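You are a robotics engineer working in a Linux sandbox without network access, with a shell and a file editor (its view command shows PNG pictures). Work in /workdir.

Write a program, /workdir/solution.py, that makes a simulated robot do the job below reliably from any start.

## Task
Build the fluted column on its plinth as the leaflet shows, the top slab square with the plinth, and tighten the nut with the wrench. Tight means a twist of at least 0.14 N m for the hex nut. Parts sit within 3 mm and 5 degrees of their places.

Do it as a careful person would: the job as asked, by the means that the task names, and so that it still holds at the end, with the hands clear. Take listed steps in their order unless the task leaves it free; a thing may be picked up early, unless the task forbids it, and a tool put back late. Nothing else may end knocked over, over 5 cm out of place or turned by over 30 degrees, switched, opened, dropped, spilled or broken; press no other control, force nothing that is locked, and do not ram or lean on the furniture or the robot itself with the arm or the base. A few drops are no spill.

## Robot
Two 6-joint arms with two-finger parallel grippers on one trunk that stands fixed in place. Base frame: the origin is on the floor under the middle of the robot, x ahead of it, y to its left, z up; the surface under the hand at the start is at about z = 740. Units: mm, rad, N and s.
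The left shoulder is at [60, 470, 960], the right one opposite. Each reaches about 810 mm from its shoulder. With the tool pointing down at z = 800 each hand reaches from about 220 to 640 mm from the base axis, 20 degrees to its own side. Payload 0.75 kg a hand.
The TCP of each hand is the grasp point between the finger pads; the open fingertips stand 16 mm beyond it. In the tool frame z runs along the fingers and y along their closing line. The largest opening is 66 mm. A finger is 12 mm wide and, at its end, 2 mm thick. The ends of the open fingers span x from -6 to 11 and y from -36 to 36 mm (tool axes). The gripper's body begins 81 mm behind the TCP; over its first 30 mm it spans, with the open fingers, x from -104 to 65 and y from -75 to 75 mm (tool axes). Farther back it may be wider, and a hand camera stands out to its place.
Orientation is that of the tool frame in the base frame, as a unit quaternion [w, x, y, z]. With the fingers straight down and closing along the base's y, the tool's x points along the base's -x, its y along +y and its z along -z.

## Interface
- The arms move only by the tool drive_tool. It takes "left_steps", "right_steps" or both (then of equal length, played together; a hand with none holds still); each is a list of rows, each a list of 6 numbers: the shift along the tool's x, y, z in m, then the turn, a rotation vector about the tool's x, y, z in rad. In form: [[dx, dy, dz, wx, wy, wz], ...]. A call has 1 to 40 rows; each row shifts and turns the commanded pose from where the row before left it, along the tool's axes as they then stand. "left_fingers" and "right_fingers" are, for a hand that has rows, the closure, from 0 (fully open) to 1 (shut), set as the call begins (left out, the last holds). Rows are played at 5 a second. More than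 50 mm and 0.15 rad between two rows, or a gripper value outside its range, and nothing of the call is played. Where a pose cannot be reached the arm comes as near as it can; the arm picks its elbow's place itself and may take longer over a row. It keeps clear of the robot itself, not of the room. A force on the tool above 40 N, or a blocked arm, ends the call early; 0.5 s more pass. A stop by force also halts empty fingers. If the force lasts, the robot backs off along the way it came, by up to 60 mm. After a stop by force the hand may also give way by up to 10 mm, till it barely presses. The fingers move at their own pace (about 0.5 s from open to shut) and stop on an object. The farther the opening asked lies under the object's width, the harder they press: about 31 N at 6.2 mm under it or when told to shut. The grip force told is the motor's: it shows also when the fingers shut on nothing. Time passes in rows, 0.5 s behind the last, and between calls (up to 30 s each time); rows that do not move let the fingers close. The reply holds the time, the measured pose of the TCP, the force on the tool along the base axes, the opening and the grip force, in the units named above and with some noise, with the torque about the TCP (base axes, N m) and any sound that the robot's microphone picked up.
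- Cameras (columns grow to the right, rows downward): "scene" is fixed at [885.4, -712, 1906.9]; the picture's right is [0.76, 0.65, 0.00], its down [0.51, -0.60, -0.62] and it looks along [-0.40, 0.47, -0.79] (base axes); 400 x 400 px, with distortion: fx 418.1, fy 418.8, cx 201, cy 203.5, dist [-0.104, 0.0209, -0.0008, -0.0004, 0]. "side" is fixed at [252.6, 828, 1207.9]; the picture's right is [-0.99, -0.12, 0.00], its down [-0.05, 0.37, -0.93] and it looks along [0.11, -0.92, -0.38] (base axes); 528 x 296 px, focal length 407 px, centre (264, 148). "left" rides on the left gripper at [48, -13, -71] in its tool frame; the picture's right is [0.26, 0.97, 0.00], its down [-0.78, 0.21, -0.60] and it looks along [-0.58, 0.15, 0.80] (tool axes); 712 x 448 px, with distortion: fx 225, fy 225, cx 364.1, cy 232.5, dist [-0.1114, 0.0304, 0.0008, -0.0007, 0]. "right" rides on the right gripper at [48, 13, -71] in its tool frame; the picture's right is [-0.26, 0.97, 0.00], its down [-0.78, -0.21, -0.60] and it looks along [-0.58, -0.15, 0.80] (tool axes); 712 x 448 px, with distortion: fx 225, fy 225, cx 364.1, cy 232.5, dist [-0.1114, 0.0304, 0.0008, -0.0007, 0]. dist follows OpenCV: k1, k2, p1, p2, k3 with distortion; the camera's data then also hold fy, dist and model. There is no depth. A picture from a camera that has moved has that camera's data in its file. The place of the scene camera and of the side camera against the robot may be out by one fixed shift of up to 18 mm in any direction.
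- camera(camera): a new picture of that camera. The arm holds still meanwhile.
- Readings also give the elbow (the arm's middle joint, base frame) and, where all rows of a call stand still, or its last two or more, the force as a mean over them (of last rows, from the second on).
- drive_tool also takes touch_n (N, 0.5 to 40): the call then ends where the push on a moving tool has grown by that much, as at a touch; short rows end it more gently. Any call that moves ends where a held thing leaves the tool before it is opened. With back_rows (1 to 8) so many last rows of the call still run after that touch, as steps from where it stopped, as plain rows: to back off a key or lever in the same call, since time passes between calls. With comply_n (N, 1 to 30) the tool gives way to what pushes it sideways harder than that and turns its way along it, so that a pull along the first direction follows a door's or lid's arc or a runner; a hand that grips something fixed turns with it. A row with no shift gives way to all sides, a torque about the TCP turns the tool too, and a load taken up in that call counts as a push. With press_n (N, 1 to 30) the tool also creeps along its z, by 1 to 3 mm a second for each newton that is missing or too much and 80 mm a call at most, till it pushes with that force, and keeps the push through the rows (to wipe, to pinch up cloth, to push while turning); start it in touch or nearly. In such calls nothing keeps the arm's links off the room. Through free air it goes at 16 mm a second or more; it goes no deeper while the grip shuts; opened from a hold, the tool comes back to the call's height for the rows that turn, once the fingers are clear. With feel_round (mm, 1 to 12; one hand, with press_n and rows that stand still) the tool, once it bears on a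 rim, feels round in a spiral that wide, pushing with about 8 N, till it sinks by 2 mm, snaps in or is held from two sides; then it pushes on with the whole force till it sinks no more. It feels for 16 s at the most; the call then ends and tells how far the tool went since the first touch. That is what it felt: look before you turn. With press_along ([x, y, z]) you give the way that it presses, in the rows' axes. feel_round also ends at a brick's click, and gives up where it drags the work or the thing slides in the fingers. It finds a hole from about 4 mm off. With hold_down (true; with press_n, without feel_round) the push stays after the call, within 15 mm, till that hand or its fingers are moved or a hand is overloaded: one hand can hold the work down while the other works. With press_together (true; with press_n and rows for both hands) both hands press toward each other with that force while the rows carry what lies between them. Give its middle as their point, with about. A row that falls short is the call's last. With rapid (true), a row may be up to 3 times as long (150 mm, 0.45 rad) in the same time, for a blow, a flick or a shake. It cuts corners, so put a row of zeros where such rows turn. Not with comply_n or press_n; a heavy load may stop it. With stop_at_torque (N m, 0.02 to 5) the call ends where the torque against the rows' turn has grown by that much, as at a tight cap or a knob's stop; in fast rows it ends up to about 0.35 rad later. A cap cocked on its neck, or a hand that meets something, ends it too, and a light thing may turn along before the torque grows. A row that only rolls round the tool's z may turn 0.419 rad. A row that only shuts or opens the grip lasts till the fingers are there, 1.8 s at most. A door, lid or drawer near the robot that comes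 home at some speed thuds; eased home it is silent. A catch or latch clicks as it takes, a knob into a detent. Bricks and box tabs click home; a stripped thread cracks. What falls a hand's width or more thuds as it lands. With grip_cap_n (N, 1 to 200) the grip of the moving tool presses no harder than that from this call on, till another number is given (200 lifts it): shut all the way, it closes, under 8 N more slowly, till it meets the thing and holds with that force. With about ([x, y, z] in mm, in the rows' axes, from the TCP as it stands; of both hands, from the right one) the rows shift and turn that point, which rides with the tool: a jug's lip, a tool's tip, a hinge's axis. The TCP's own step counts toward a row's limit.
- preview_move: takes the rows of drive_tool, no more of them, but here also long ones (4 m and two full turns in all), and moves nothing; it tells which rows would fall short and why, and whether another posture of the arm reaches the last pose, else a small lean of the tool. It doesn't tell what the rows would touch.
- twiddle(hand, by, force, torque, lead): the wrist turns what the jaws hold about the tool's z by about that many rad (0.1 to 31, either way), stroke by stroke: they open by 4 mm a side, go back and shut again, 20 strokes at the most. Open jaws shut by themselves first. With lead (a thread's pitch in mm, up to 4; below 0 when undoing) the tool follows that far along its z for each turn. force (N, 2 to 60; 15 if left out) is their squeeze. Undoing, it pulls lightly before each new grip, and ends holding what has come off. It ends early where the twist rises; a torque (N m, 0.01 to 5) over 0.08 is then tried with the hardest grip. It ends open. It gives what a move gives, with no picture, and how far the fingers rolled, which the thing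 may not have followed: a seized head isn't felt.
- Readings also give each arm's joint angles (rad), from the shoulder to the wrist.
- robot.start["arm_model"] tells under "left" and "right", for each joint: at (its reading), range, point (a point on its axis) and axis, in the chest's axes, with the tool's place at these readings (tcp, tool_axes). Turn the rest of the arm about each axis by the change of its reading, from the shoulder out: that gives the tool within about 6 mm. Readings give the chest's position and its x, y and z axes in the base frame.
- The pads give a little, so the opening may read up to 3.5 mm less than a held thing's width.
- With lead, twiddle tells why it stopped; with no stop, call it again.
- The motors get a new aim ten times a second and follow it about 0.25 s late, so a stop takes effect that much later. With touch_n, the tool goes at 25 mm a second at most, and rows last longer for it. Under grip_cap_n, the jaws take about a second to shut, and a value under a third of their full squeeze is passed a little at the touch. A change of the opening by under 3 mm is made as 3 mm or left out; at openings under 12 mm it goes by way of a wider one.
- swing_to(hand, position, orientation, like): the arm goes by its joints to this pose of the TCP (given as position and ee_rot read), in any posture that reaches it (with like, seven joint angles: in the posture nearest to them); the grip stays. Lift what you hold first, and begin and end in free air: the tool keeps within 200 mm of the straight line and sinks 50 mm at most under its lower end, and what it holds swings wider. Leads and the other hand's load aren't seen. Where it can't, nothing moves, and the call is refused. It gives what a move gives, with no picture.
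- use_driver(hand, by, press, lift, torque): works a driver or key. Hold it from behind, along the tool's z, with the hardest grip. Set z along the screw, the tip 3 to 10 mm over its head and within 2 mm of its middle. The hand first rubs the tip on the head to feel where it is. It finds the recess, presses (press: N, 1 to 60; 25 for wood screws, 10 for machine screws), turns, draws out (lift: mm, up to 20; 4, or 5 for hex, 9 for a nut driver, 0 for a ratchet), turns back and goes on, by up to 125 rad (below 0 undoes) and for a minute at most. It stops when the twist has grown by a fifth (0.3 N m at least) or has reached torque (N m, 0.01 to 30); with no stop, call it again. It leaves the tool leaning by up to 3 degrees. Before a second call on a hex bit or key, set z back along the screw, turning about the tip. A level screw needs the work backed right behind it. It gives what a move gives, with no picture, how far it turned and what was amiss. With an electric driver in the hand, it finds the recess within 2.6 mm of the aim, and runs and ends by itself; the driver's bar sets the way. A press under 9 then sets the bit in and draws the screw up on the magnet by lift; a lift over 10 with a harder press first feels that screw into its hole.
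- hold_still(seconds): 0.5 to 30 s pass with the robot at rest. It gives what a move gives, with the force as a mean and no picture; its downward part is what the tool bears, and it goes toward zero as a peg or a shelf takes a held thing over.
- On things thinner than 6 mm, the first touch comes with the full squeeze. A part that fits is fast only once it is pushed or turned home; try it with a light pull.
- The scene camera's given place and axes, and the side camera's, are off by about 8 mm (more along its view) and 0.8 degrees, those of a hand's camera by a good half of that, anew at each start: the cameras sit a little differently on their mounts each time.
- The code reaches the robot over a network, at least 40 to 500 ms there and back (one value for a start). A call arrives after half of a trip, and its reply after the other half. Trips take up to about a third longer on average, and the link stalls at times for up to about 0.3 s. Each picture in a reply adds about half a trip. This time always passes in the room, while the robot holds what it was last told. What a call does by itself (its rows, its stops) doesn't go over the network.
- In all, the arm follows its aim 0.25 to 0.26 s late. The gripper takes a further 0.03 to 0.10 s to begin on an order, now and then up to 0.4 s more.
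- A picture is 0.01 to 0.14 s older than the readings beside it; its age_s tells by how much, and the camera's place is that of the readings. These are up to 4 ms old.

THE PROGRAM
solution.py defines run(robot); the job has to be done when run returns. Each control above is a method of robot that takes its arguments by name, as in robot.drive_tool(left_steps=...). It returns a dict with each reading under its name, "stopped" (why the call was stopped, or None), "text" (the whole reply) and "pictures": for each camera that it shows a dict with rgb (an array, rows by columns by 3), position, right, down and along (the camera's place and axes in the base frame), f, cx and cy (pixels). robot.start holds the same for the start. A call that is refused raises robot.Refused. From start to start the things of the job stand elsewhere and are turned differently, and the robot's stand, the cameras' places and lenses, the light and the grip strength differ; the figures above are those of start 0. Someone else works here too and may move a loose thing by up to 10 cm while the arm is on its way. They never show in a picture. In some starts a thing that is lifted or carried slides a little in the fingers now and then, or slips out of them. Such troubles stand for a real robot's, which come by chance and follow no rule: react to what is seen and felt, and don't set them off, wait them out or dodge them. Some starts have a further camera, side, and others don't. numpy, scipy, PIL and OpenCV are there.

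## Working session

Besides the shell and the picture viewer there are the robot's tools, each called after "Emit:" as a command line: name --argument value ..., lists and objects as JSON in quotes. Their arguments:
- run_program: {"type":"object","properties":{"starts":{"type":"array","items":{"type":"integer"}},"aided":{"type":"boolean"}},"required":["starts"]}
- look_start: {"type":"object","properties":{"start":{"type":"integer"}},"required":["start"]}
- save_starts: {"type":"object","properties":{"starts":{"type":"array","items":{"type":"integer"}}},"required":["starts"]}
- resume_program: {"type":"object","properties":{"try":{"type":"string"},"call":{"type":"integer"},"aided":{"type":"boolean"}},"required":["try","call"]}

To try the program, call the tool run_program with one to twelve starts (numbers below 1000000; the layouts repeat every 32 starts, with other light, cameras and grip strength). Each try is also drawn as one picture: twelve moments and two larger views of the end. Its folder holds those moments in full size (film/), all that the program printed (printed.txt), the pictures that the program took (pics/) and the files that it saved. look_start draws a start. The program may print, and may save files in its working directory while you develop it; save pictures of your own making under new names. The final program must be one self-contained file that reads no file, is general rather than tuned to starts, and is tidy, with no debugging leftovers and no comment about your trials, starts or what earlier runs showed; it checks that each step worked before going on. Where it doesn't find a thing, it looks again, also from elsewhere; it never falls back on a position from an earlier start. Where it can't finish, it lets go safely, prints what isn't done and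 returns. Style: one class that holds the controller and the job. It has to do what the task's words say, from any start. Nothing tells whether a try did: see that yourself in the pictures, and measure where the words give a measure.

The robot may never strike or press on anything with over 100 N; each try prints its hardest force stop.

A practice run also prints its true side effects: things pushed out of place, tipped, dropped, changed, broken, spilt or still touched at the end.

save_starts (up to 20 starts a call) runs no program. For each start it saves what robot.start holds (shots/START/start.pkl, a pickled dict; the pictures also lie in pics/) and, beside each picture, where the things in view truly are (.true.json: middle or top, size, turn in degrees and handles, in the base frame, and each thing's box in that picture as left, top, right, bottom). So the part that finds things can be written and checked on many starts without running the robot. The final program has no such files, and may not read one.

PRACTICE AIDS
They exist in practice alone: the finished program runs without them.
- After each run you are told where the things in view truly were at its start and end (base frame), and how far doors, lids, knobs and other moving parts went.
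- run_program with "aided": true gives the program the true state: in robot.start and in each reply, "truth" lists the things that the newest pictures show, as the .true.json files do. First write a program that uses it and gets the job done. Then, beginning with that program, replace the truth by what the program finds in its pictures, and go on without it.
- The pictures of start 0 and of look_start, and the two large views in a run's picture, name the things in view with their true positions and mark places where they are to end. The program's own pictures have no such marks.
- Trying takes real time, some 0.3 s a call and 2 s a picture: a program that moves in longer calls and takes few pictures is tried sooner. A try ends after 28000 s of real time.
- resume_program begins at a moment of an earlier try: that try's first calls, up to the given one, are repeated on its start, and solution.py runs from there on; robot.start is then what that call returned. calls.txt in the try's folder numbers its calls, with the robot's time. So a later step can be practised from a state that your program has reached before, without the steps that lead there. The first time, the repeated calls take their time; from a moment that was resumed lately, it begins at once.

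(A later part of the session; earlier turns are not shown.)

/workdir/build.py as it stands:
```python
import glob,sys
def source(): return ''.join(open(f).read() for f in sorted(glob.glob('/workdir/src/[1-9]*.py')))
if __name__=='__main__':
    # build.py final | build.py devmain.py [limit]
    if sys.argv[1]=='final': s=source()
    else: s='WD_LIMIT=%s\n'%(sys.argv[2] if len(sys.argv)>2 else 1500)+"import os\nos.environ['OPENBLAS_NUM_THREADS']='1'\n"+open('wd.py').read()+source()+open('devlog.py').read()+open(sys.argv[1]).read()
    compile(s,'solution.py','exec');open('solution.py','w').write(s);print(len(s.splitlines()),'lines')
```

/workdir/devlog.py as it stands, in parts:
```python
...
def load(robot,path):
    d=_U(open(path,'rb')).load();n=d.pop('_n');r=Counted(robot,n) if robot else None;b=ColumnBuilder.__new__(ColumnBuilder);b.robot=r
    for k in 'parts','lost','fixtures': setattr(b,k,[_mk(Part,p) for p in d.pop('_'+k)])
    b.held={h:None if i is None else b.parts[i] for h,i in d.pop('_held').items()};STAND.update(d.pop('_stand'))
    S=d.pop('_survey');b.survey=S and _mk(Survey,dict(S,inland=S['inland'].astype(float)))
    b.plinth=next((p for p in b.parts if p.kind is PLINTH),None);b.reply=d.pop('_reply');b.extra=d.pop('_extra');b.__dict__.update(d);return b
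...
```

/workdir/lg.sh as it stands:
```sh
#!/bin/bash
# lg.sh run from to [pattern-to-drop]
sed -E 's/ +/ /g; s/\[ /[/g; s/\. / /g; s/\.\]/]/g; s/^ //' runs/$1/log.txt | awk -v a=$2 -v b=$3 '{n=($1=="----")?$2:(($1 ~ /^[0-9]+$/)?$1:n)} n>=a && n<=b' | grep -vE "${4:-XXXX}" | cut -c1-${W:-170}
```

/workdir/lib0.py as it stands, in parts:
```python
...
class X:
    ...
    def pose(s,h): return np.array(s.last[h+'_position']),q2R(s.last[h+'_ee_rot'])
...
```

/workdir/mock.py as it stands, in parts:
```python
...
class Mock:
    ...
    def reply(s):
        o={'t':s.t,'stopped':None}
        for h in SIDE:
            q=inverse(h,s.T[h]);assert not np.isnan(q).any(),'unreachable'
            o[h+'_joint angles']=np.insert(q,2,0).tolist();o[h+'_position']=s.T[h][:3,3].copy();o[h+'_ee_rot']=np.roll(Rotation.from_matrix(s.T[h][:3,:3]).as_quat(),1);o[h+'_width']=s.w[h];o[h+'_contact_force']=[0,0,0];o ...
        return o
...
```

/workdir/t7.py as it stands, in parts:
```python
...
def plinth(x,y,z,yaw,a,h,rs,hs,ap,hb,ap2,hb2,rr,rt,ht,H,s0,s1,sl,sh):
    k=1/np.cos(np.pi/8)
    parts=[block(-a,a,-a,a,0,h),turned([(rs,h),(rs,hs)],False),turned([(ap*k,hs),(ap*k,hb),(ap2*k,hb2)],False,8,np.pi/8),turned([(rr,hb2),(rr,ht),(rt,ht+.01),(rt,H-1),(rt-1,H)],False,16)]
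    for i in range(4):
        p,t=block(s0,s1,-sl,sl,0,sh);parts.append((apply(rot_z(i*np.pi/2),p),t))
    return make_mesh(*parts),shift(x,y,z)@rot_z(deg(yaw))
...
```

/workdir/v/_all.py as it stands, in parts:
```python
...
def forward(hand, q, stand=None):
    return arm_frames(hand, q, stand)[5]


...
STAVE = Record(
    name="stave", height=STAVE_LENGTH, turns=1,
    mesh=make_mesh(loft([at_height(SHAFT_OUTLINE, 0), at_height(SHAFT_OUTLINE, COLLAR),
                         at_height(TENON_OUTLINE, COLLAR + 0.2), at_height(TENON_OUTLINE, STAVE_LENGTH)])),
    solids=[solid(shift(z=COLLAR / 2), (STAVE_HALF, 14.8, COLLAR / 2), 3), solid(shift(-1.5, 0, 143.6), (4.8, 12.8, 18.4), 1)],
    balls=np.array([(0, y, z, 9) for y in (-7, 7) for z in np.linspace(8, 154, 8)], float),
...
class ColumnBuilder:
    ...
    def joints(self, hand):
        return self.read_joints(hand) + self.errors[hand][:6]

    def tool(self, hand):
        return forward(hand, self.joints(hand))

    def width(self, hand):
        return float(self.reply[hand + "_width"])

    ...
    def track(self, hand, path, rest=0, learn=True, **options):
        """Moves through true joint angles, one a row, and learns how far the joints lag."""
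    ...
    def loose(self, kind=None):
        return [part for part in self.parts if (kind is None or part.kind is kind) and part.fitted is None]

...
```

```bash
cd /workdir && cat dev.py | head -60; ./lg.sh 015_start102 483 700 "check|guide|still_there|free_hand" | cut -c1-175 | head -30; grep -h "left the tool" runs/015_*/log.txt | grep '!!' | cut -c1-80; sed -n 463,468p runs/015_start96/calls.txt
```

```text
import os
os.environ['OPENBLAS_NUM_THREADS']='1'
import glob,pickle,sys,time,json
import build;open('/workdir/v/_all.py','w').write(build.source());exec(compile(build.source(),'/workdir/v/_all.py','exec'))
np.set_printoptions(precision=2,suppress=True,linewidth=170)
def show(im,name='a',s=1):
    if s!=1: im=cv2.resize(im,None,fx=s,fy=s,interpolation=cv2.INTER_CUBIC)
    cv2.imwrite(f'/workdir/v/{name}.png',im[...,::-1] if im.ndim==3 else im)
def grid(ims,n):
    ims=list(ims)
    while len(ims)%n: ims.append(ims[0]*0)
    return np.vstack([np.hstack(ims[i:i+n]) for i in range(0,len(ims),n)])
def mkview(d):
    v=View.__new__(View);v.__dict__.update(d);return v
def views6():
    D,E=pickle.load(open("/workdir/views6.pkl","rb"));[d.pop("tones",0) for d in D];return [mkview(dict(d,eye=d['pose'][:3,3],tools={d['hand']:d['tool'],OTHER[d['hand']]:shift(0,0,3000)},widths={h:66 for h in SIDE})) for d in D],E

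def overlay(v,items,s=3,centre=None,r=None):
    """items: list of (mesh,pose)"""
    im=cv2.resize(v.rgb,None,fx=s,fy=s,interpolation=cv2.INTER_CUBIC)
    for m,T in items:
        e=visible_edges(v,m,T,2.5)
        for u in v.project(apply(T,e.points)): cv2.circle(im,tuple(((u+.5)*s-.5).round().astype(int)),1,(0,0,255),-1)
    if centre is None: return im
    u=np.clip(v.project(np.array(centre,float)),r,[712-r,448-r]).astype(int)
    return im[(u[1]-r)*s:(u[1]+r)*s,(u[0]-r)*s:(u[0]+r)*s]
def fit_shape(make,P,views,fixed=(),reaches=(6,4,3,2,2),blockers=()):
    """make(**P)->(mesh,pose); fits the dict P"""
    P=dict(P);keys=[k for k in P if k not in fixed];P0=dict(P)
    for reach in reaches:
        m,T=make(**P);var=[make(**dict(P,**{k:P[k]+0.05})) for k in keys];A=[];pl=[];we=[]
        for v in views:
            e=visible_edges(v,m,T,3,blockers)
            if not len(e.points): continue
            pt=lambda m,T:v.project(apply(T,m.points[m.edges[e.edge,0]]*(1-e.share[:,None])+m.points[m.edges[e.edge,1]]*e.share[:,None]))
            A.append(np.array([((pt(*x)-e.pixels)*e.across).sum(1)/0.05 for x in var]).T);a,b=edge_candidates(v,e,reach);pl.append(a);we.append(b)
        A=np.vstack(A);pl=np.vstack(pl);we=np.vstack(we);st=np.zeros(len(keys));d0=np.array([P[k]-P0[k] for k in keys])
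        for w in np.geomspace(reach*.55,0.7,7):
            mi,c,sc=nearest_edges(pl,we,A@st,w);Wt=A.T*c/(2*w*w+1);N=Wt@A+np.eye(len(keys))/4;st+=np.linalg.solve(N,Wt@mi-(d0+st)/4)
        for k,x in zip(keys,st): P[k]+=x
    sd=np.sqrt(np.diag(np.linalg.inv(N)))
    print('score %.2f'%sc.mean(),' '.join('%s=%.2f(%.1f)'%(k,P[k],s) for k,s in zip(keys,sd)));return P
def survey(run):
    D,truth,E=pickle.load(open(glob.glob(f'/workdir/runs/*_start{run}/survey.pkl')[0] if isinstance(run,int) else f'/workdir/runs/{run}/survey.pkl','rb'));V=[mkview(d) for d in D]
    if len(E['left'])<18: E=pickle.load(open('/workdir/v/ray_%d.pkl'%run,'rb'))
    for h in SIDE: STAND[h]=NOMINAL[h]@twist_pose(E[h][12:])
    for v in V: v.adopt(E)
    return V,truth,E
SURV=[0,4,51,63,38,39,45,52,65,72,73,75,79,81,83,86,92,93,71,84]
def shots(run):
    S=pickle.load(open(f'/workdir/runs/{run}/shots.pkl','rb'));out=[]
    F=sorted([f for f in glob.glob(f'/workdir/runs/{run}/pics/*.png') if not os.path.basename(f).startswith('000') and ('left' in f or 'right' in f)],key=lambda f:int(os.path.basename(f).split('_')[0]))
    for s,f in zip(S,F[len(F)-len(S):]):
        f=[f]
        for h in SIDE: STAND[h]=NOMINAL[h]@twist_pose(s['errors'][h][12:])
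        v=mkview(dict(s['view'],rgb=np.ascontiguousarray(cv2.imread(f[0])[...,::-1])));v.adopt(s['errors']);v.n=s['n'];v.truth=s['truth'];v.errors=s['errors']
        K={k.name:k for k in (STAVE,BASE_RING,NECK_RING,FLARED_RING,SLAB,STRAP,NUT,SPANNER,PLINTH)}
        v.items=[(K[n],v.tools[h[0]]@ih if h else P,h,ih) for n,P,ih,h,ft in s['parts']];out.append(v)
    return out
def ov(v,s=1.5,**k): 
483 778s take stave left w28.8 lean -40 cost 7.5 width 27.8 at [641 107 741]
486 782s gauge score 0.63 n139 doubt [0.6 0.3 0.2] moved [0.1 -0.8 0 0.1 -0 0.2] local [-1.6 0.3 1 ]
498 799s let_go off [-0.6 1.9 2.1 0 1.1 0.3] TRUE [-27 22 109] r34.8 az141 yaw 136.0 tilt 0
---- 498 799s cpu 43 next: ['fit the stave']
507 816s take stave left w28.8 lean -80 cost 12.0 width 27.8 at [782 206 741]
!! call 509 drive_tool stopped in row 12 (left hand): the held thing left the tool; the commanded pose is now the measured one []
Looking again, because the left arm was stopped: stopped in row 12 (left hand): the held thing left the tool; the commanded pose is now the measured one.
---- 509 820s cpu 46 next: ['fit the stave'] (in doubt)
580 944s take_stock 20 views fitted 8 missing [] | stave[631, 50, 821] neck r[355, -401, 745] top sl[508, -376, 748] flared[552, -193, 749] spanne[335, 41, 760] strap[522
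592 977s take stave left w28.8 lean 40 cost 12.0 width 27.8 at [629 51 742]
599 995s gauge score 0.67 n148 doubt [0.6 0.3 0.4] moved [1.4 -0.1 2.6 0.1 -0.6 -0.3] local [0 0 0]
~~ call 605 heard thud
Looking again, because the stave did not stay where it was put.
---- 606 1006s cpu 61 next: ['fit the stave'] (in doubt)
676 1125s take_stock 20 views fitted 8 missing [] | neck r[355, -402, 745] top sl[508, -376, 748] flared[552, -193, 748] spanne[334, 42, 760] strap[521, -227, 759] stave[
676 1125s set_aside [] False
Looking again, because there is no way to carry the stave.
---- 676 1125s cpu 91 next: ['fit the stave'] (in doubt)
   !! call 341 drive_tool stopped in row 5 (right hand): the held thing left the
   !! call 470 drive_tool stopped in row 5 (right hand): the held thing left the
   !! call 553 drive_tool stopped in row 5 (right hand): the held thing left the
   !! call 509 drive_tool stopped in row 12 (left hand): the held thing left the
   !! call 467 drive_tool stopped in row 15 (left hand): the held thing left the
   !! call 522 drive_tool stopped in row 5 (right hand): the held thing left the
   !! call 820 drive_tool stopped in row 7 (left hand): the held thing left the 
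463 741.3 s drive_tool
464 742.5 s drive_tool
465 744.1 s drive_tool
466 744.3 s preview_move
467 748.4 s drive_tool
468 749.6 s drive_tool
```

```bash
cd /workdir && cat > t73.py <<'E'
from dev import *
exec(open('devlog.py').read())
for run,n0,n1 in (('015_start96',454,467),('015_start102',498,509)):
    b=load(None,f'runs/{run}/ck_{n1}.pkl');T=pickle.load(open(f'runs/{run}/track.pkl','rb'))
    last=[t for t in T if t['n']<n1][-3:]
    for t in last: print(t['n'],t['hand'],forward(t['hand'],t['q'])[:3,3].round(),np.degrees(t['q']).round(),t['w'],t['F'])
    h='left';print('stop',b.tool(h)[:3,3].round(),np.degrees(b.joints(h)).round(),b.width(h),b.reply[h+'_contact_force'],b.reply['text'][:600])
    p=b.held[h];print(p and (b.tool(h)@p.in_hand).round(2))
    print([(q.kind.name,q.pose[:3,3].round().tolist()) for q in b.loose(STAVE)],b.plinth.pose[:3,3])
E
python3 t73.py
```

```text
463 left [600. 187. 910.] [ 32.  32.  81. -27.  30.  38.] 41.7 [-7.6, 4.8, 1.6]
464 left [601. 187. 910.] [ 32.  32.  81. -27.  30.  38.] 27.8 [-6.0, 3.7, 1.8]
465 left [601. 188. 936.] [ 32.  30.  80. -24.  33.  35.] 27.8 [-0.6, -0.2, -5.0]
stop [ 450.   66. 1129.] [48. 10. 78. -9. 42. 41.] 0.0 [2.1, 0.0, 1.3] t: 748.4
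left_position: [447.2, 59.0, 1132.8]
left_ee_rot: [0.358, 0.1, 0.894, -0.249]
left_contact_force: [2.1, 0.0, 1.3]
left_wrist_torque: [0.0, 0.08, 0.01]
left_width: 0.0
left_finger_force: 25.0
left_joint angles: [0.852, 0.169, 0.0, 1.365, -0.159, 0.717, 0.698]
left_elbow: [131.8, 388.0, 1245.9]
right_position: [299.3, -406.9, 1098.4]
right_ee_rot: [0.12, -0.12, 0.985, -0.005]
right_contact_force: [1.3, -0.9, 1.6]
right_wrist_torque: [0.03, 0.0, 0.02]
right_width: 15.5
right_finger_force: 0.1
right_joint angles: [0.3, -0.515, 0.0, 1.946, -0.052, 1.478, 0.056]
right_elbow: [-32.1, -498.0,
[[  0.95   0.32   0.04 449.36]
 [ -0.31   0.86   0.4   -2.92]
 [  0.1   -0.39   0.92 975.63]
 [  0.     0.     0.     1.  ]]
[('stave', [607.0, 195.0, 740.0])] [415.    -6.51 738.67]
505 left [773. 219. 907.] [  24.   61.   52. -125.   21.  130.] 41.9 [-11.4, 3.7, 3.8]
506 left [773. 219. 907.] [  24.   61.   52. -125.   21.  129.] 27.8 [-6.3, 3.3, 3.6]
507 left [773. 222. 930.] [  24.   58.   53. -120.   20.  124.] 27.8 [8.5, -2.8, -5.9]
stop [642. 162. 927.] [ 37.  40.  77. -84.  31.  23.] 0.0 [-0.6, -0.2, -0.8] t: 819.9
left_position: [646.3, 171.5, 925.5]
left_ee_rot: [0.405, 0.541, 0.658, 0.333]
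left_contact_force: [-0.6, -0.2, -0.8]
left_wrist_torque: [-0.09, 0.02, -0.06]
left_width: 0.0
left_finger_force: 24.9
left_joint angles: [0.632, 0.696, 0.0, 1.347, -1.433, 0.562, 0.349]
left_elbow: [252.0, 329.0, 1151.9]
right_position: [294.1, -402.4, 1097.3]
right_ee_rot: [0.126, -0.13, 0.983, 0.014]
right_contact_force: [-1.4, -0.1, -1.1]
right_wrist_torque: [-0.01, 0.04, -0.01]
right_width: 15.3
right_finger_force: 0.0
right_joint angles: [0.29, -0.541, 0.0, 1.969, -0.01, 1.461, 0.026]
right_elbow: [-3
[[ -0.89  -0.44  -0.1  670.28]
 [  0.2   -0.2   -0.96 315.6 ]
 [  0.4   -0.88   0.27 878.4 ]
 [  0.     0.     0.     1.  ]]
[('stave', [782.0, 206.0, 741.0]), ('stave', [630.0, 50.0, 740.0])] [517.52  -8.63 739.95]
```

```bash
cd /workdir && grep -h "take_stock" runs/015_start96/log.txt | tail -1 | cut -c1-400; grep -h "take_stock" runs/015_start102/log.txt | tail -1| cut -c1-400; for s in 96 97 98 99 101 102 104 109 113 115 116 124; do echo -n "$s: "; grep -A3 -E "take +stave" runs/015_start$s/log.txt | awk '/take/{w=$6;l=$8} /gauge/&&w{match($0,/moved \[[^]]*\]/);s=substr($0,RSTART+7,RLENGTH-8);split(s,a," ");printf "%s/%s:%.0f ",substr(w,2),l,sqrt(a[1]^2+a[2]^2+a[3]^2);w=""} /!!/{printf "%s/%s:DROP ",w,l;w=""}'; echo; done
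```

```text
 868  1507s take_stock 20 views fitted 9 missing [] | flared[471, -187, 747] neck r[268, -353, 744] top sl[462, -402, 746] spanne[232, 43, 759] strap[284, 43, 759] stave[712, 85, 745] nut[295, -40, 746]
 940  1676s take_stock 20 views fitted 8 missing ['stave'] | neck r[355, -402, 745] top sl[508, -376, 748] flared[552, -193, 748] spanne[334, 41, 760] strap[522, -227, 760] stave[675, 222, 747] nut[390, -27, 747]
96: 9.6/-30:5 9.6/-30:1 9.6/-20:1 9.6/-20:1 9.6/-50:1 9.6/-20:1 9.6/-40:6 9.6/-70:0 9.6/-40:1 w28.8/-40:DROP 
97: 9.6/10:1 9.6/-20:0 9.6/-30:4 9.6/-20:1 9.6/-20:4 9.6/-20:5 9.6/-10:4 9.6/-10:1 9.6/-10:1 9.6/0:4 9.6/-30:1 9.6/-10:3 9.6/-10:1 9.6/0:5 
98: 9.6/-30:3 9.6/-30:0 9.6/-20:1 9.6/-20:1 9.6/-20:0 9.6/-30:1 9.6/-50:1 28.8/-40:1 9.6/-20:2 
99: 9.6/-20:0 9.6/-30:1 9.6/-20:1 9.6/-20:0 9.6/-30:1 9.6/-20:0 9.6/0:4 9.6/-20:13 9.6/-20:1 
101: 9.6/-30:2 9.6/-10:0 9.6/-30:1 9.6/-30:1 9.6/-40:1 9.6/-50:1 9.6/-30:0 28.8/-40:1 
102: 9.6/-40:2 9.6/-50:2 9.6/-40:1 28.8/-30:3 28.8/-20:2 27.0/-60:0 9.6/-60:0 9.6/-60:2 9.6/-30:1 9.6/30:1 9.6/-50:1 28.8/-40:1 w28.8/-80:DROP 28.8/40:3 
104: 9.6/-30:1 9.6/-20:1 9.6/-20:1 9.6/-20:1 9.6/-30:1 9.6/-30:1 9.6/20:1 9.6/-20:1 9.6/-20:0 9.6/-60:1 9.6/-60:3 9.6/-40:1 28.8/-30:1 28.8/-40:3 9.6/-30:2 
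109: 9.6/20:2 9.6/30:4 9.6/-20:1 9.6/-20:1 9.6/-30:5 9.6/-30:8 9.6/-20:0 9.6/-40:9 9.6/-20:1 9.6/-60:1 9.6/-40:0 28.8/-30:1 9.6/-30:6 28.8/-40:1 9.6/-30:1 
113: 9.6/-30:1 9.6/10:2 9.6/-10:0 9.6/-40:1 9.6/-40:1 9.6/-30:1 9.6/10:0 9.6/-20:1 9.6/-10:1 9.6/20:3 9.6/-10:1 9.6/-20:1 9.6/20:4 
115: 9.6/-40:0 9.6/-50:0 9.6/-60:13 28.8/-30:1 28.8/-40:1 31.2/10:4 28.8/-40:2 
116: 9.6/-30:1 9.6/0:1 9.6/-30:1 9.6/-30:1 9.6/-50:1 9.6/-50:2 9.6/-50:3 9.6/-20:1 9.6/-50:1 9.6/-20:3 9.6/-40:1 9.6/-20:5 28.8/-40:0 9.6/-20:1 9.6/-10:0 
124: 9.6/-30:1 9.6/20:1 9.6/-20:0 9.6/-20:0 9.6/-40:1 9.6/-40:1 28.8/-30:2 9.6/-40:1 9.6/-30:1 
```

```bash
cd /workdir && awk '/tighten the nut/{f=1} f' runs/015_start98/log.txt | sed -E 's/ +/ /g; s/\[ /[/g; s/\. / /g; s/\.\]/]/g; s/^ //' | grep -v check | cut -c1-130 | head -70
```

```text
---- 825 1701s cpu 71 next: ['tighten the nut']
837 1722s take spanner left w12.5 lean -10 cost 4.0 width 12.6 at [232 -35 756]
841 1729s gauge score 0.68 n139 doubt [0.5 0.2 0.3] moved [0.3 1.4 0.6 -0.2 0 0.5] local [-0.3 0.4 -0.1]
843 1733s gauge score 0.70 n138 doubt [0.5 0.2 0.3] moved [0 0.2 0.2 0.1 0 0.1] local [0.1 0.8 0.3]
844 1736s guide z199.6 calls 1 off [-0.3 0.2 0.2 0.2 0.1 0 ] F[-6 6 -1]
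846 1740s guide z199.6 calls 2 off [0 0.5 -0.7 0.1 0.3 0.4] F[-7 9 -3]
847 1743s twist_felt 0.05 turned 5 off [1.2 -0.1 2.2 -0.1 -0.1 -40.5] w12.6
848 1745s twist_felt 0.06 turned 10 off [0.4 0.2 2.2 0.1 0.1 -45.5] w12.6
849 1747s twist_felt 0.12 turned 15 off [0.6 0.1 2.1 -0 -0.1 -50.2] w12.6
850 1749s twist_felt 0.09 turned 20 off [0.7 -0.1 2.2 -0.1 0.2 -55.5] w12.6
851 1751s twist_felt 0.03 turned 25 off [0.7 -0.4 1.5 0 -0.2 -60.7] w12.6
852 1754s twist_felt 0.11 turned 30 off [0.5 -0.3 1.3 -0 -0.1 -65.3] w12.6
853 1756s twist_felt 0.09 turned 35 off [0.6 -0.4 1.1 0.1 -0.1 -70.6] w12.6
854 1758s twist_felt 0.13 turned 40 off [0.3 -0.5 1 0.1 0.1 -75.5] w12.6
855 1760s twist_felt 0.13 turned 45 off [0.1 -0.7 1.4 -0.3 0.2 -80.4] w12.6
856 1762s twist_felt 0.13 turned 50 off [0.2 -0.7 1.2 0.2 0.2 -85.5] w12.6
857 1764s twist_felt 0.10 turned 55 off [0.2 -0.7 0.9 0.1 0.3 -90.6] w12.6
858 1766s twist_felt 0.15 turned 60 off [0.4 -0.8 0.7 0.2 0.2 -95.2] w12.6
864 1780s gauge score 0.65 n223 doubt [0.3 0.2 0.2] moved [-0.8 0.7 3 0.5 -2.7 0.3] local [-0.1 0.7 0 ]
865 1783s guide z199.6 calls 1 off [-0.6 -0.1 -0.5 -0 -0.1 -0 ] F[-8 9 -2]
867 1788s guide z199.6 calls 2 off [-0.7 0.2 1 -0.3 0.3 0.6] F[-11 14 -0]
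868 1790s twist_felt 0.02 turned 65 off [-0.8 0.3 3.8 -0.2 0.2 -33.9] w12.6
869 1792s twist_felt -0.01 turned 70 off [-1.4 0.8 3.7 -0.2 0.1 -38.9] w12.6
870 1794s twist_felt 0.04 turned 75 off [-1.2 -0.6 4.6 -0.3 0.1 -43.8] w12.6
871 1796s twist_felt -0.05 turned 80 off [-2.3 0.1 2.6 -0.2 0.2 -49.3] w12.6
872 1798s twist_felt -0.10 turned 85 off [-2.8 -0.2 1.4 0.1 0.6 -54.6] w12.6
873 1801s twist_felt -0.07 turned 90 off [-2.8 0.2 1.2 0.1 0.4 -59.5] w12.6
874 1803s twist_felt -0.07 turned 95 off [-3.6 0.4 1.6 -0.1 0.5 -64.3] w12.6
875 1805s twist_felt -0.13 turned 100 off [-3.3 0.3 1.3 -0.1 0.5 -69.8] w12.6
876 1807s twist_felt -0.17 turned 105 off [-2.4 0.6 1.4 0 0.5 -74.8] w12.6
877 1809s twist_felt -0.14 turned 110 off [-2.3 0.4 1.4 0.1 0.5 -79.7] w12.6
878 1812s twist_felt -0.00 turned 115 off [0.7 0.3 -0.3 -0.2 0.3 -83.8] w12.6
879 1814s twist_felt 0.00 turned 120 off [0.4 0.9 -0.4 0.1 0.2 -88.8] w12.6
880 1816s twist_felt -0.02 turned 125 off [-0 -0.3 0.5 -0 0.2 -94.1] w12.6
886 1828s gauge score 0.70 n267 doubt [0.2 0.2 0.2] moved [0.9 -1.1 10 -2.5 -7.8 -0.5] local [0.9 1.3 -0 ]
890 1836s guide z199.6 calls 4 off [0.4 0.4 -0.2 -0.2 0.1 0.2] F[-1 -0 2]
892 1840s guide z199.6 calls 2 off [0.4 -1.1 3.1 -0.2 -0.2 -0.2] F[5 -9 -1]
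893 1842s twist_felt -0.03 turned 130 off [0.7 -0.5 5 -0.5 -0.3 -32.9] w12.6
894 1844s twist_felt 0.10 turned 135 off [-0.2 0.2 3.5 -0.1 -0.3 -37.5] w12.6
895 1846s twist_felt 0.11 turned 140 off [-0.5 -0.7 2.3 -0.2 0 -42.4] w12.6
896 1849s twist_felt 0.12 turned 145 off [-0.8 -0.6 1 0 -0 -47.5] w12.6
897 1851s twist_felt 0.17 turned 150 off [-1 -0.7 0.8 -0.2 -0 -52.2] w12.6
898 1853s twist_felt 0.17 turned 155 off [-1.1 -0.8 0.3 -0.1 0.4 -57.2] w12.6
899 1855s twist_felt 0.15 turned 160 off [-1.3 -1.1 0.7 0.1 0.6 -62.4] w12.6
900 1857s twist_felt 0.15 turned 165 off [-1.5 -0.8 0.6 0.1 0.5 -67.3] w12.8
901 1859s twist_felt 0.17 turned 170 off [-1.2 -0.8 0.8 0.1 0.6 -72.3] w12.8
902 1862s twist_felt 0.24 turned 175 off [-1.6 -0.6 1.1 0.1 0.6 -77 ] w12.8
903 1864s twist_felt 0.24 turned 180 off [-1.4 -0.9 1 -0.2 0.6 -82.1] w12.8
911 1881s gauge score 0.66 n243 doubt [0.4 0.2 0.3] moved [1 -0.1 -2.5 -1 0.3 -0.2] local [1.1 0.7 0.4]
912 1884s guide z22.6 calls 1 off [0.1 -0 0.4 0.1 -0.2 -0.2] F[1 -3 3]
913 1886s guide z16.6 calls 1 off [-0.7 -0.8 -0.2 0.1 0.2 -0.2] F[-3 9 3]
916 1892s let_go off [-0.9 -2 -0.3 -0.1 -1.2 -0.2] TRUE [-181 51 19] r188.0 az164 yaw -90.0 tilt 2
919 1900s free_hand right
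OUT OF TIME
END calls 919 t 1900 cpu 74 rss 397 left []
```

```bash
cd /workdir && for s in 101 109; do awk '/tighten the nut/{f=1} f' runs/015_start$s/log.txt | sed -E 's/ +/ /g; s/\[ /[/g; s/\. / /g; s/\.\]/]/g; s/^ //' | grep -v check | awk '/twist_felt/{printf "%s(z%s) ",$4,$10;next}{print ""; print}' | grep -v '^$' | cut -c1-230; echo; done
```

```text
---- 797 1320s cpu 64 next: ['tighten the nut']
806 1336s take spanner right w12.5 lean 0 cost 3.5 width 12.6 at [235 -89 755]
810 1346s gauge score 0.61 n141 doubt [0.4 0.3 0.4] moved [0.2 1.1 -0.1 -0 0 0.7] local [0.6 -1.2 0.7]
814 1351s guide z198.5 calls 4 off [-0.3 0.1 0.6 -0.3 0.1 -0.2] F[5 3 -2]
816 1354s guide z198.5 calls 2 off [-5.8 -1.1 -0.3 0.2 0.3 -0.4] F[-6 -9 -2]
0.07(z-0.1) 0.09(z-0) 0.08(z0.2) 0.10(z0.1) 0.15(z0.2) 0.19(z0.4) 0.22(z0.3) 0.21(z0.8) 0.27(z0.7) 0.21(z1) 0.24(z0.9) 0.25(z1.1) 0.32(z1.2) 0.28(z1.3) 
838 1397s gauge score 0.64 n271 doubt [0.3 0.2 0.3] moved [-1 0 2.7 0.9 -0.3 -0.2] local [-0.1 -1.9 1.4]
839 1399s guide z21.5 calls 1 off [1 -0.8 -1 0.1 -0 -0 ] F[-1 -2 3]
842 1403s guide z15.5 calls 3 off [-0.6 0.3 2.3 0.2 0.1 -0 ] F[-3 -4 5]
845 1406s let_go off [-1.4 -0.1 -0 -0.2 0.2 0.2] TRUE [-180 49 19] r186.6 az165 yaw -90.0 tilt 2
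848 1416s free_hand right
851 1421s free_hand left
The column is built and its nut is tight.
END calls 851 t 1421 cpu 66 rss 334 left []

---- 911 1443s cpu 59 next: ['tighten the nut']
920 1457s take spanner left w12.5 lean -10 cost 3.3 width 12.5 at [287 15 756]
924 1464s gauge score 0.66 n130 doubt [0.5 0.2 0.4] moved [-0.3 -0.4 -0.2 -0.6 0.2 -0.7] local [-0.2 0.5 0.3]
929 1471s gauge score 0.69 n322 doubt [0.2 0.2 0.2] moved [-0.5 1.4 3.9 0.6 -4.1 0.5] local [-0 0.8 -0.2]
932 1476s guide z198.7 calls 3 off [-0.2 0 1 -0.1 -0.1 0 ] F[-6 7 -3]
934 1480s guide z198.7 calls 2 off [-4.5 -2.8 1.3 -0.2 0.3 -0.8] F[-11 10 -3]
0.08(z1.8) 0.12(z1.9) 0.07(z1.9) 0.05(z-0.4) 0.05(z-0.3) 0.07(z0) 0.04(z0.6) 0.15(z0.8) 0.10(z1.1) 0.12(z1.2) 0.15(z1) 0.19(z1.1) 0.21(z0.5) 0.19(z0.8) 0.28(z0.7) 0.23(z0.8) 
958 1524s gauge score 0.65 n239 doubt [0.2 0.2 0.2] moved [0 0.6 6 -1.4 -3.3 0.4] local [0.8 0 1.1]
959 1526s guide z22.8 calls 1 off [0.8 2.2 -0.2 0.2 0.1 0.3] F[-4 6 0]
960 1528s guide z16.8 calls 1 off [1.8 1.6 0.5 0.2 -0.1 0.2] F[2 -0 4]
963 1532s let_go off [2.1 0.6 -0.6 -0.4 -1.3 0.1] TRUE [-178 48 19] r184.4 az165 yaw -90.0 tilt 2
966 1539s free_hand left
969 1545s free_hand right
The column is built and its nut is tight.
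END calls 969 t 1545 cpu 62 rss 344 left []
```

```bash
cd /workdir && grep -H still_there runs/015_*/log.txt | sed -E 's/runs.015_start//; s/.log.txt: +still_there//' | grep -v "stave score 0.[5-7]" | uniq | awk '{printf "%s; ", $0}' | cut -c1-2500; echo; sed -n '/^def \|^class \|    def /p' src/40_find.py; grep -n "SEARCH" -A4 src/40_find.py | head -20; cat mock.py | head -80
```

```text
101 neck ring score 0.64 n392 likeness 0.47; 101 top slab score 0.68 n1142 likeness 0.92; 101 top slab score 0.66 n1133 likeness 0.93; 102 stave score 0.46 n401 likeness 0.96; 104 stave score 0.47 n345 likeness 0.87; 104 stave score 0.43 n227 likeness 0.82; 104 stave score 0.40 n306 likeness 0.87; 104 stave score 0.44 n332 likeness 0.89; 104 stave score 0.35 n315 likeness 0.87; 104 neck ring score 0.25 n561 likeness 0.41; 104 stave score 0.48 n292 likeness 0.86; 104 stave score 0.48 n377 likeness 0.92; 104 stave score 0.44 n306 likeness 0.88; 104 stave score 0.34 n338 likeness 0.88; 104 neck ring score 0.42 n609 likeness 0.42; 104 stave score 0.49 n260 likeness 0.89; 104 stave score 0.48 n328 likeness 0.87; 104 stave score 0.43 n219 likeness 0.84; 104 stave score 0.46 n262 likeness 0.85; 104 stave score 0.49 n303 likeness 0.93; 104 stave score 0.43 n309 likeness 0.88; 104 stave score 0.39 n307 likeness 0.88; 104 neck ring score 0.39 n581 likeness 0.41; 104 stave score 0.47 n298 likeness 0.90; 104 stave score 0.44 n239 likeness 0.83; 104 stave score 0.46 n255 likeness 0.81; 104 stave score 0.47 n308 likeness 0.91; 104 stave score 0.39 n299 likeness 0.89; 104 stave score 0.39 n303 likeness 0.87; 104 neck ring score 0.26 n525 likeness 0.39; 104 neck ring score 0.03 n19 likeness 0.23; 104 stave score 0.48 n317 likeness 0.89; 104 stave score 0.48 n388 likeness 0.85; 104 stave score 0.47 n228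 likeness 0.82; 104 stave score 0.44 n281 likeness 0.83; 104 stave score 0.46 n345 likeness 0.92; 104 stave score 0.44 n304 likeness 0.87; 104 stave score 0.38 n334 likeness 0.87; 104 neck ring score 0.22 n438 likeness 0.40; 104 neck ring score 0.02 n12 likeness 0.23; 115 stave score 0.18 n455 likeness 0.32; 115 base ring score 0.41 n872 likeness 0.66; 115 base ring score 0.41 n859 likeness 0.66; 115 base ring score 0.42 n856 likeness 0.63; 115 base ring score 0.42 n926 likeness 0.66; 116 stave score 0.42 n266 likeness 0.83; 116 stave score 0.47 n279 likeness 0.90; 116 stave score 0.46 n284 likeness 0.87; 116 stave score 0.47 n328 likeness 0.87; 116 stave score 0.43 n254 likeness 0.88; 116 stave score 0.45 n269 likeness 0.90; 116 neck ring score 0.26 n434 likeness 0.39; 116 neck ring score 0.01 n9 likeness 0.18; 116 neck ring score -0.05 n99 likeness 0.22; 116 neck ring score -0.02 n46 likeness 0.17; 116 stave score 0.39 n277 likeness 0.86; 116 stave score 0.45 n339 likeness 0.90; 116 stave score 0.42 n338 likeness 0.89; 116 stave score 0.47 n340 likeness 0.88; 116 stave sco

def place_of(cells):
def ground(z, every):
def peaks(image, least, count, apart=25.0):
def stencil(mesh, pose):
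def outside(things):
def nearest_views(views, point, count):
class Survey:
    def __init__(self, views):
    def forget_pictures(self):
    def margin(self, points):
    def match(self, view, tones, colour):
    def likeness(self, kind, pose, views):
    def layer(self, z, colour):
    def shapes(self, kind, level, count, known=(), least=0.08):
    def posts(self, level, known):
14:SEARCH = [([BASE_RING, FLARED_RING, NECK_RING, SLAB], (0, 20)), ([SPANNER], (RAIL_TOP, 0)), ([STRAP], (0, 15)), ([STAVE], (0, 18)),
15-          ([NUT], (BOARD_TOP, PEG_TOP))]
16-
17-
18-def place_of(cells):
from dev import *
exec(open('devlog.py').read())
class Mock:
    class Refused(Exception): pass
    def __init__(s,truth):
        s.T={h:forward(h,posture(h,*PARK)) for h in SIDE};s.w={h:66. for h in SIDE};s.t=0;s.next_width=10;s.start=s.reply();s.start['truth']=truth;s.pics=0
    def reply(s):
        o={'t':s.t,'stopped':None}
        for h in SIDE:
            q=inverse(h,s.T[h]);assert not np.isnan(q).any(),'unreachable'
            o[h+'_joint angles']=np.insert(q,2,0).tolist();o[h+'_position']=s.T[h][:3,3].copy();o[h+'_ee_rot']=np.roll(Rotation.from_matrix(s.T[h][:3,:3]).as_quat(),1);o[h+'_width']=s.w[h];o[h+'_contact_force']=[0,0,0];o[h+'_wrist_torque']=[0,0,0];o[h+'_finger_force']=0
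        return o
    def drive_tool(s,**a):
        for h in SIDE:
            rows=a.get(h+'_steps',[]);assert len(rows)<=40
            for r in rows:
                assert np.linalg.norm(r[:3])<=.05 and np.linalg.norm(r[3:])<=.15,r
                s.T[h]=s.T[h]@twist_pose(np.array(r)*[1e3,1e3,1e3,1,1,1]);s.t+=.2
            if h+'_fingers' in a: s.w[h]=max(66*(1-a[h+'_fingers']),s.next_width)
        s.t+=.8;return s.reply()
    def preview_move(s,**a): s.t+=.3;return {'every row is in reach':1,'t':s.t}
    def swing_to(s,hand,position,orientation,like):
        s.T[hand]=forward(hand,np.delete(like,2));s.t+=1;return s.reply()
    def hold_still(s,seconds): s.t+=seconds;return s.reply()
    def camera(s,camera):
        s.t+=.3;s.pics+=1;return {'t':s.t,'pictures':{camera:dict(rgb=np.zeros((448,712,3),np.uint8),f=225,cx=364,cy=232,dist=[-.11,.03,0,0,0])}}
def layout(n):
    L={}
    for f in glob.glob(f'shots/{n}/pics/*.true.json'):
        for t in json.load(open(f))['things']: L[t['name'],tuple(t['centre'])]=t
    return list(L.values())
def mock_builder(n):
    m=Mock(layout(n));b=ColumnBuilder(Counted(m));b.G=np.eye(4);b.rest_error=lambda h,q,r:np.zeros(6)
    for t in m.start['truth']:
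        if t['name'] not in KIND: continue
        p=Part(KIND[t['name']],truth_pose(t));b.parts.append(p)
        if p.kind is PLINTH: b.plinth=p;p.fitted=p.pose
    b.fixtures=fixtures_for(b.plinth.pose,LEAF.get(n) or LEAF.get(n+32))
    tk=b.take
    def take(p,c,**k): m.next_width=c.grasp.width;b.log.append('%s%s%+.0f(%.1f)'%(('*' if c.staged else '')+c.hand[0],'' if p.kind is not STAVE else 'B' if c.grasp.width>20 else 'A',np.degrees(c.grasp.lean),c.cost));tk(p,c,**k)
    b.take=take;b.log=[];return b,m
_fit=fit_pose
def fit_pose(mesh,pose,views,*a,**k): return Record(pose=pose,score=.7,count=100,doubt=np.full(6,.1))
def best_fit(mesh,poses,*a,**k): return fit_pose(mesh,poses[0],[])
def why(s,k):
    balls = hand_balls(s.hand, s.kind.grasps[k].width + 2 * s.play);balls[:, 3] += np.minimum(0.04 * (TIP[2] - balls[:, 2]), 6)
    P,r=body_points(s.hand,s.Q[k],balls);C=np.array([distance_to(x,P)-r for x in s.solids]);i,w,j=np.unravel_index(C.argmin(),C.shape)
    return 'bound %.1f room %.1f step %d ball %s solid %s %s'%(s.bound[k],C.min(),w,balls[j] if j<len(balls) else 'arm%d'%(j-len(balls)),s.solids[i].pose[:3,3].round(),s.solids[i].half)
```

```bash
cd /workdir && for s in 101 109; do awk '/tighten the nut/{f=1} f' runs/015_start$s/log.txt | sed -E 's/ +/ /g; s/\[ /[/g; s/\. / /g; s/\.\]/]/g; s/^ //' | awk '/twist_felt/{printf "%s,%s ",$8,$9}'; echo; done; for s in 104 116 124 101; do echo == $s; awk '/next: ..fit the neck ring/{f=1} f' runs/015_start$s/log.txt | sed -E 's/ +/ /g; s/\[ /[/g; s/\. / /g; s/\.\]/]/g; s/^ //' | grep -vE "check|still_there|free_hand" | head -9 | cut -c1-140; done
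```

```text
[-0.2,0 [-0.1,0.2 [-0.4,-0.3 [0.4,-0 [0.1,-0.1 [0.3,-0.3 [0.5,-0.3 [0.7,-0.3 [0.8,-0.4 [1.1,-0.9 [1,-0.6 [1.4,-0.8 [1.6,-1.2 [1.6,-1.1 
[-0.6,-0.4 [-0.6,-0.3 [-0.6,-0.1 [-0.5,0 [-0.4,0.3 [-0.5,-0.1 [0.2,0.2 [0.2,0.3 [0.3,0.2 [-0.1,0.2 [0,0.1 [-0.1,0.1 [-0.1,0.2 [-0.4,0.1 [-0.4,0.3 [-0.5,0.3 
== 104
---- 441 621s cpu 37 next: ['fit the neck ring']
450 634s take neck ring right w10.0 lean -40 cost 3.8 width 7.6 at [333 -277 740]
454 641s gauge score 0.61 n231 doubt [0.3 0.2 0.2] moved [-1.4 -0.7 -0.2 0.3 1.3 1.1] local [-0.6 -0.3 0.8]
458 645s guide z197.0 calls 4 off [-0.7 -0.5 0.5 -0 -0.4 0.7] F[4 6 -2]
459 647s guide z192.0 calls 1 off [0.9 0.1 -0.9 -0.2 0 -0.2] F[2 2 2]
462 653s guide z184.8 calls 3 off [1.7 0.4 2.7 0.3 0.1 -0.5] F[0 1 4]
465 658s let_go off [0.4 1.4 25 -1.7 -1.5 -0.6] TRUE [-3 -6 178] r6.7 az-117 yaw -146.0 tilt 29
Could not fit the neck ring this time.
---- 465 658s cpu 38 next: ['fit the neck ring']
== 116
---- 482 896s cpu 37 next: ['fit the neck ring']
491 915s take neck ring right w10.0 lean -20 cost 3.1 width 8.7 at [320 -435 742]
495 923s gauge score 0.70 n200 doubt [0.2 0.1 0.4] moved [-1.3 0.3 -0.8 1 3.2 -1 ] local [-2 -1.3 3.3]
499 930s guide z197.0 calls 4 off [0.2 -0.6 0.5 -0 0.1 -0.2] F[8 8 2]
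502 935s guide z192.0 calls 3 off [-0 0.1 -1.5 0 -0.2 -0.3] F[5 5 -2]
505 942s guide z184.0 calls 3 off [-0 0.8 0.7 -0.1 0.2 0.4] F[6 6 0]
508 947s let_go off [-0.6 -0.2 10.7 -0.1 -0 -0.1] TRUE [-2 -1 182] r2.2 az-153 yaw -130.0 tilt 17
Could not fit the neck ring this time.
---- 508 947s cpu 37 next: ['fit the neck ring']
== 124
---- 304 505s cpu 30 next: ['fit the neck ring']
313 520s take neck ring right w10.0 lean -30 cost 3.7 width 8.8 at [305 -332 740]
317 527s gauge score 0.51 n280 doubt [0.1 0.1 0.2] moved [-1.4 -2.4 0.7 0.4 2.9 -0.5] local [-1.2 -0.8 1.8]
320 531s guide z197.0 calls 3 off [-0 0.3 -0.3 -0.1 0.1 0.7] F[-6 -7 -1]
325 537s guide z192.0 calls 5 off [0.1 1.2 3.1 0.5 -0.4 0.3] F[-6 -8 -2]
328 544s guide z186.1 calls 3 off [0 -0.9 -0.1 0.1 0.4 -0.2] F[-7 -8 -1]
331 548s let_go off [-0.8 1.8 6.8 -0.1 -0.2 -0 ] TRUE [-1 -1 182] r1.4 az-135 yaw 2.0 tilt 18
Could not fit the neck ring this time.
---- 331 548s cpu 31 next: ['fit the neck ring']
== 101
---- 306 465s cpu 32 next: ['fit the neck ring']
316 478s take neck ring right w10.0 lean -20 cost 3.1 width 7.8 at [307 -442 739]
320 485s gauge score 0.54 n274 doubt [0.1 0.1 0.2] moved [-0.2 1.2 -0.2 0.2 1.4 -1 ] local [-0.5 -0.5 1.2]
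321 486s guide z197.0 calls 1 off [-0.6 0.5 0.2 -0 0 0 ] F[1 1 3]
322 488s guide z192.0 calls 1 off [-0.6 0.2 0.6 0.1 0.1 0.2] F[1 1 3]
325 494s guide z186.0 calls 3 off [0.1 2 2.1 0.3 0.1 -0.1] F[1 0 -4]
328 498s let_go off [-0.3 0.6 -1 0.8 0.2 -0.4] TRUE [-1 0 158] r1.0 az180 yaw -140.0 tilt 0
---- 328 498s cpu 33 next: ['fit the flared ring']
339 512s take flared ring right w15.7 lean -20 cost 2.6 width 14.0 at [513 -245 739]
```

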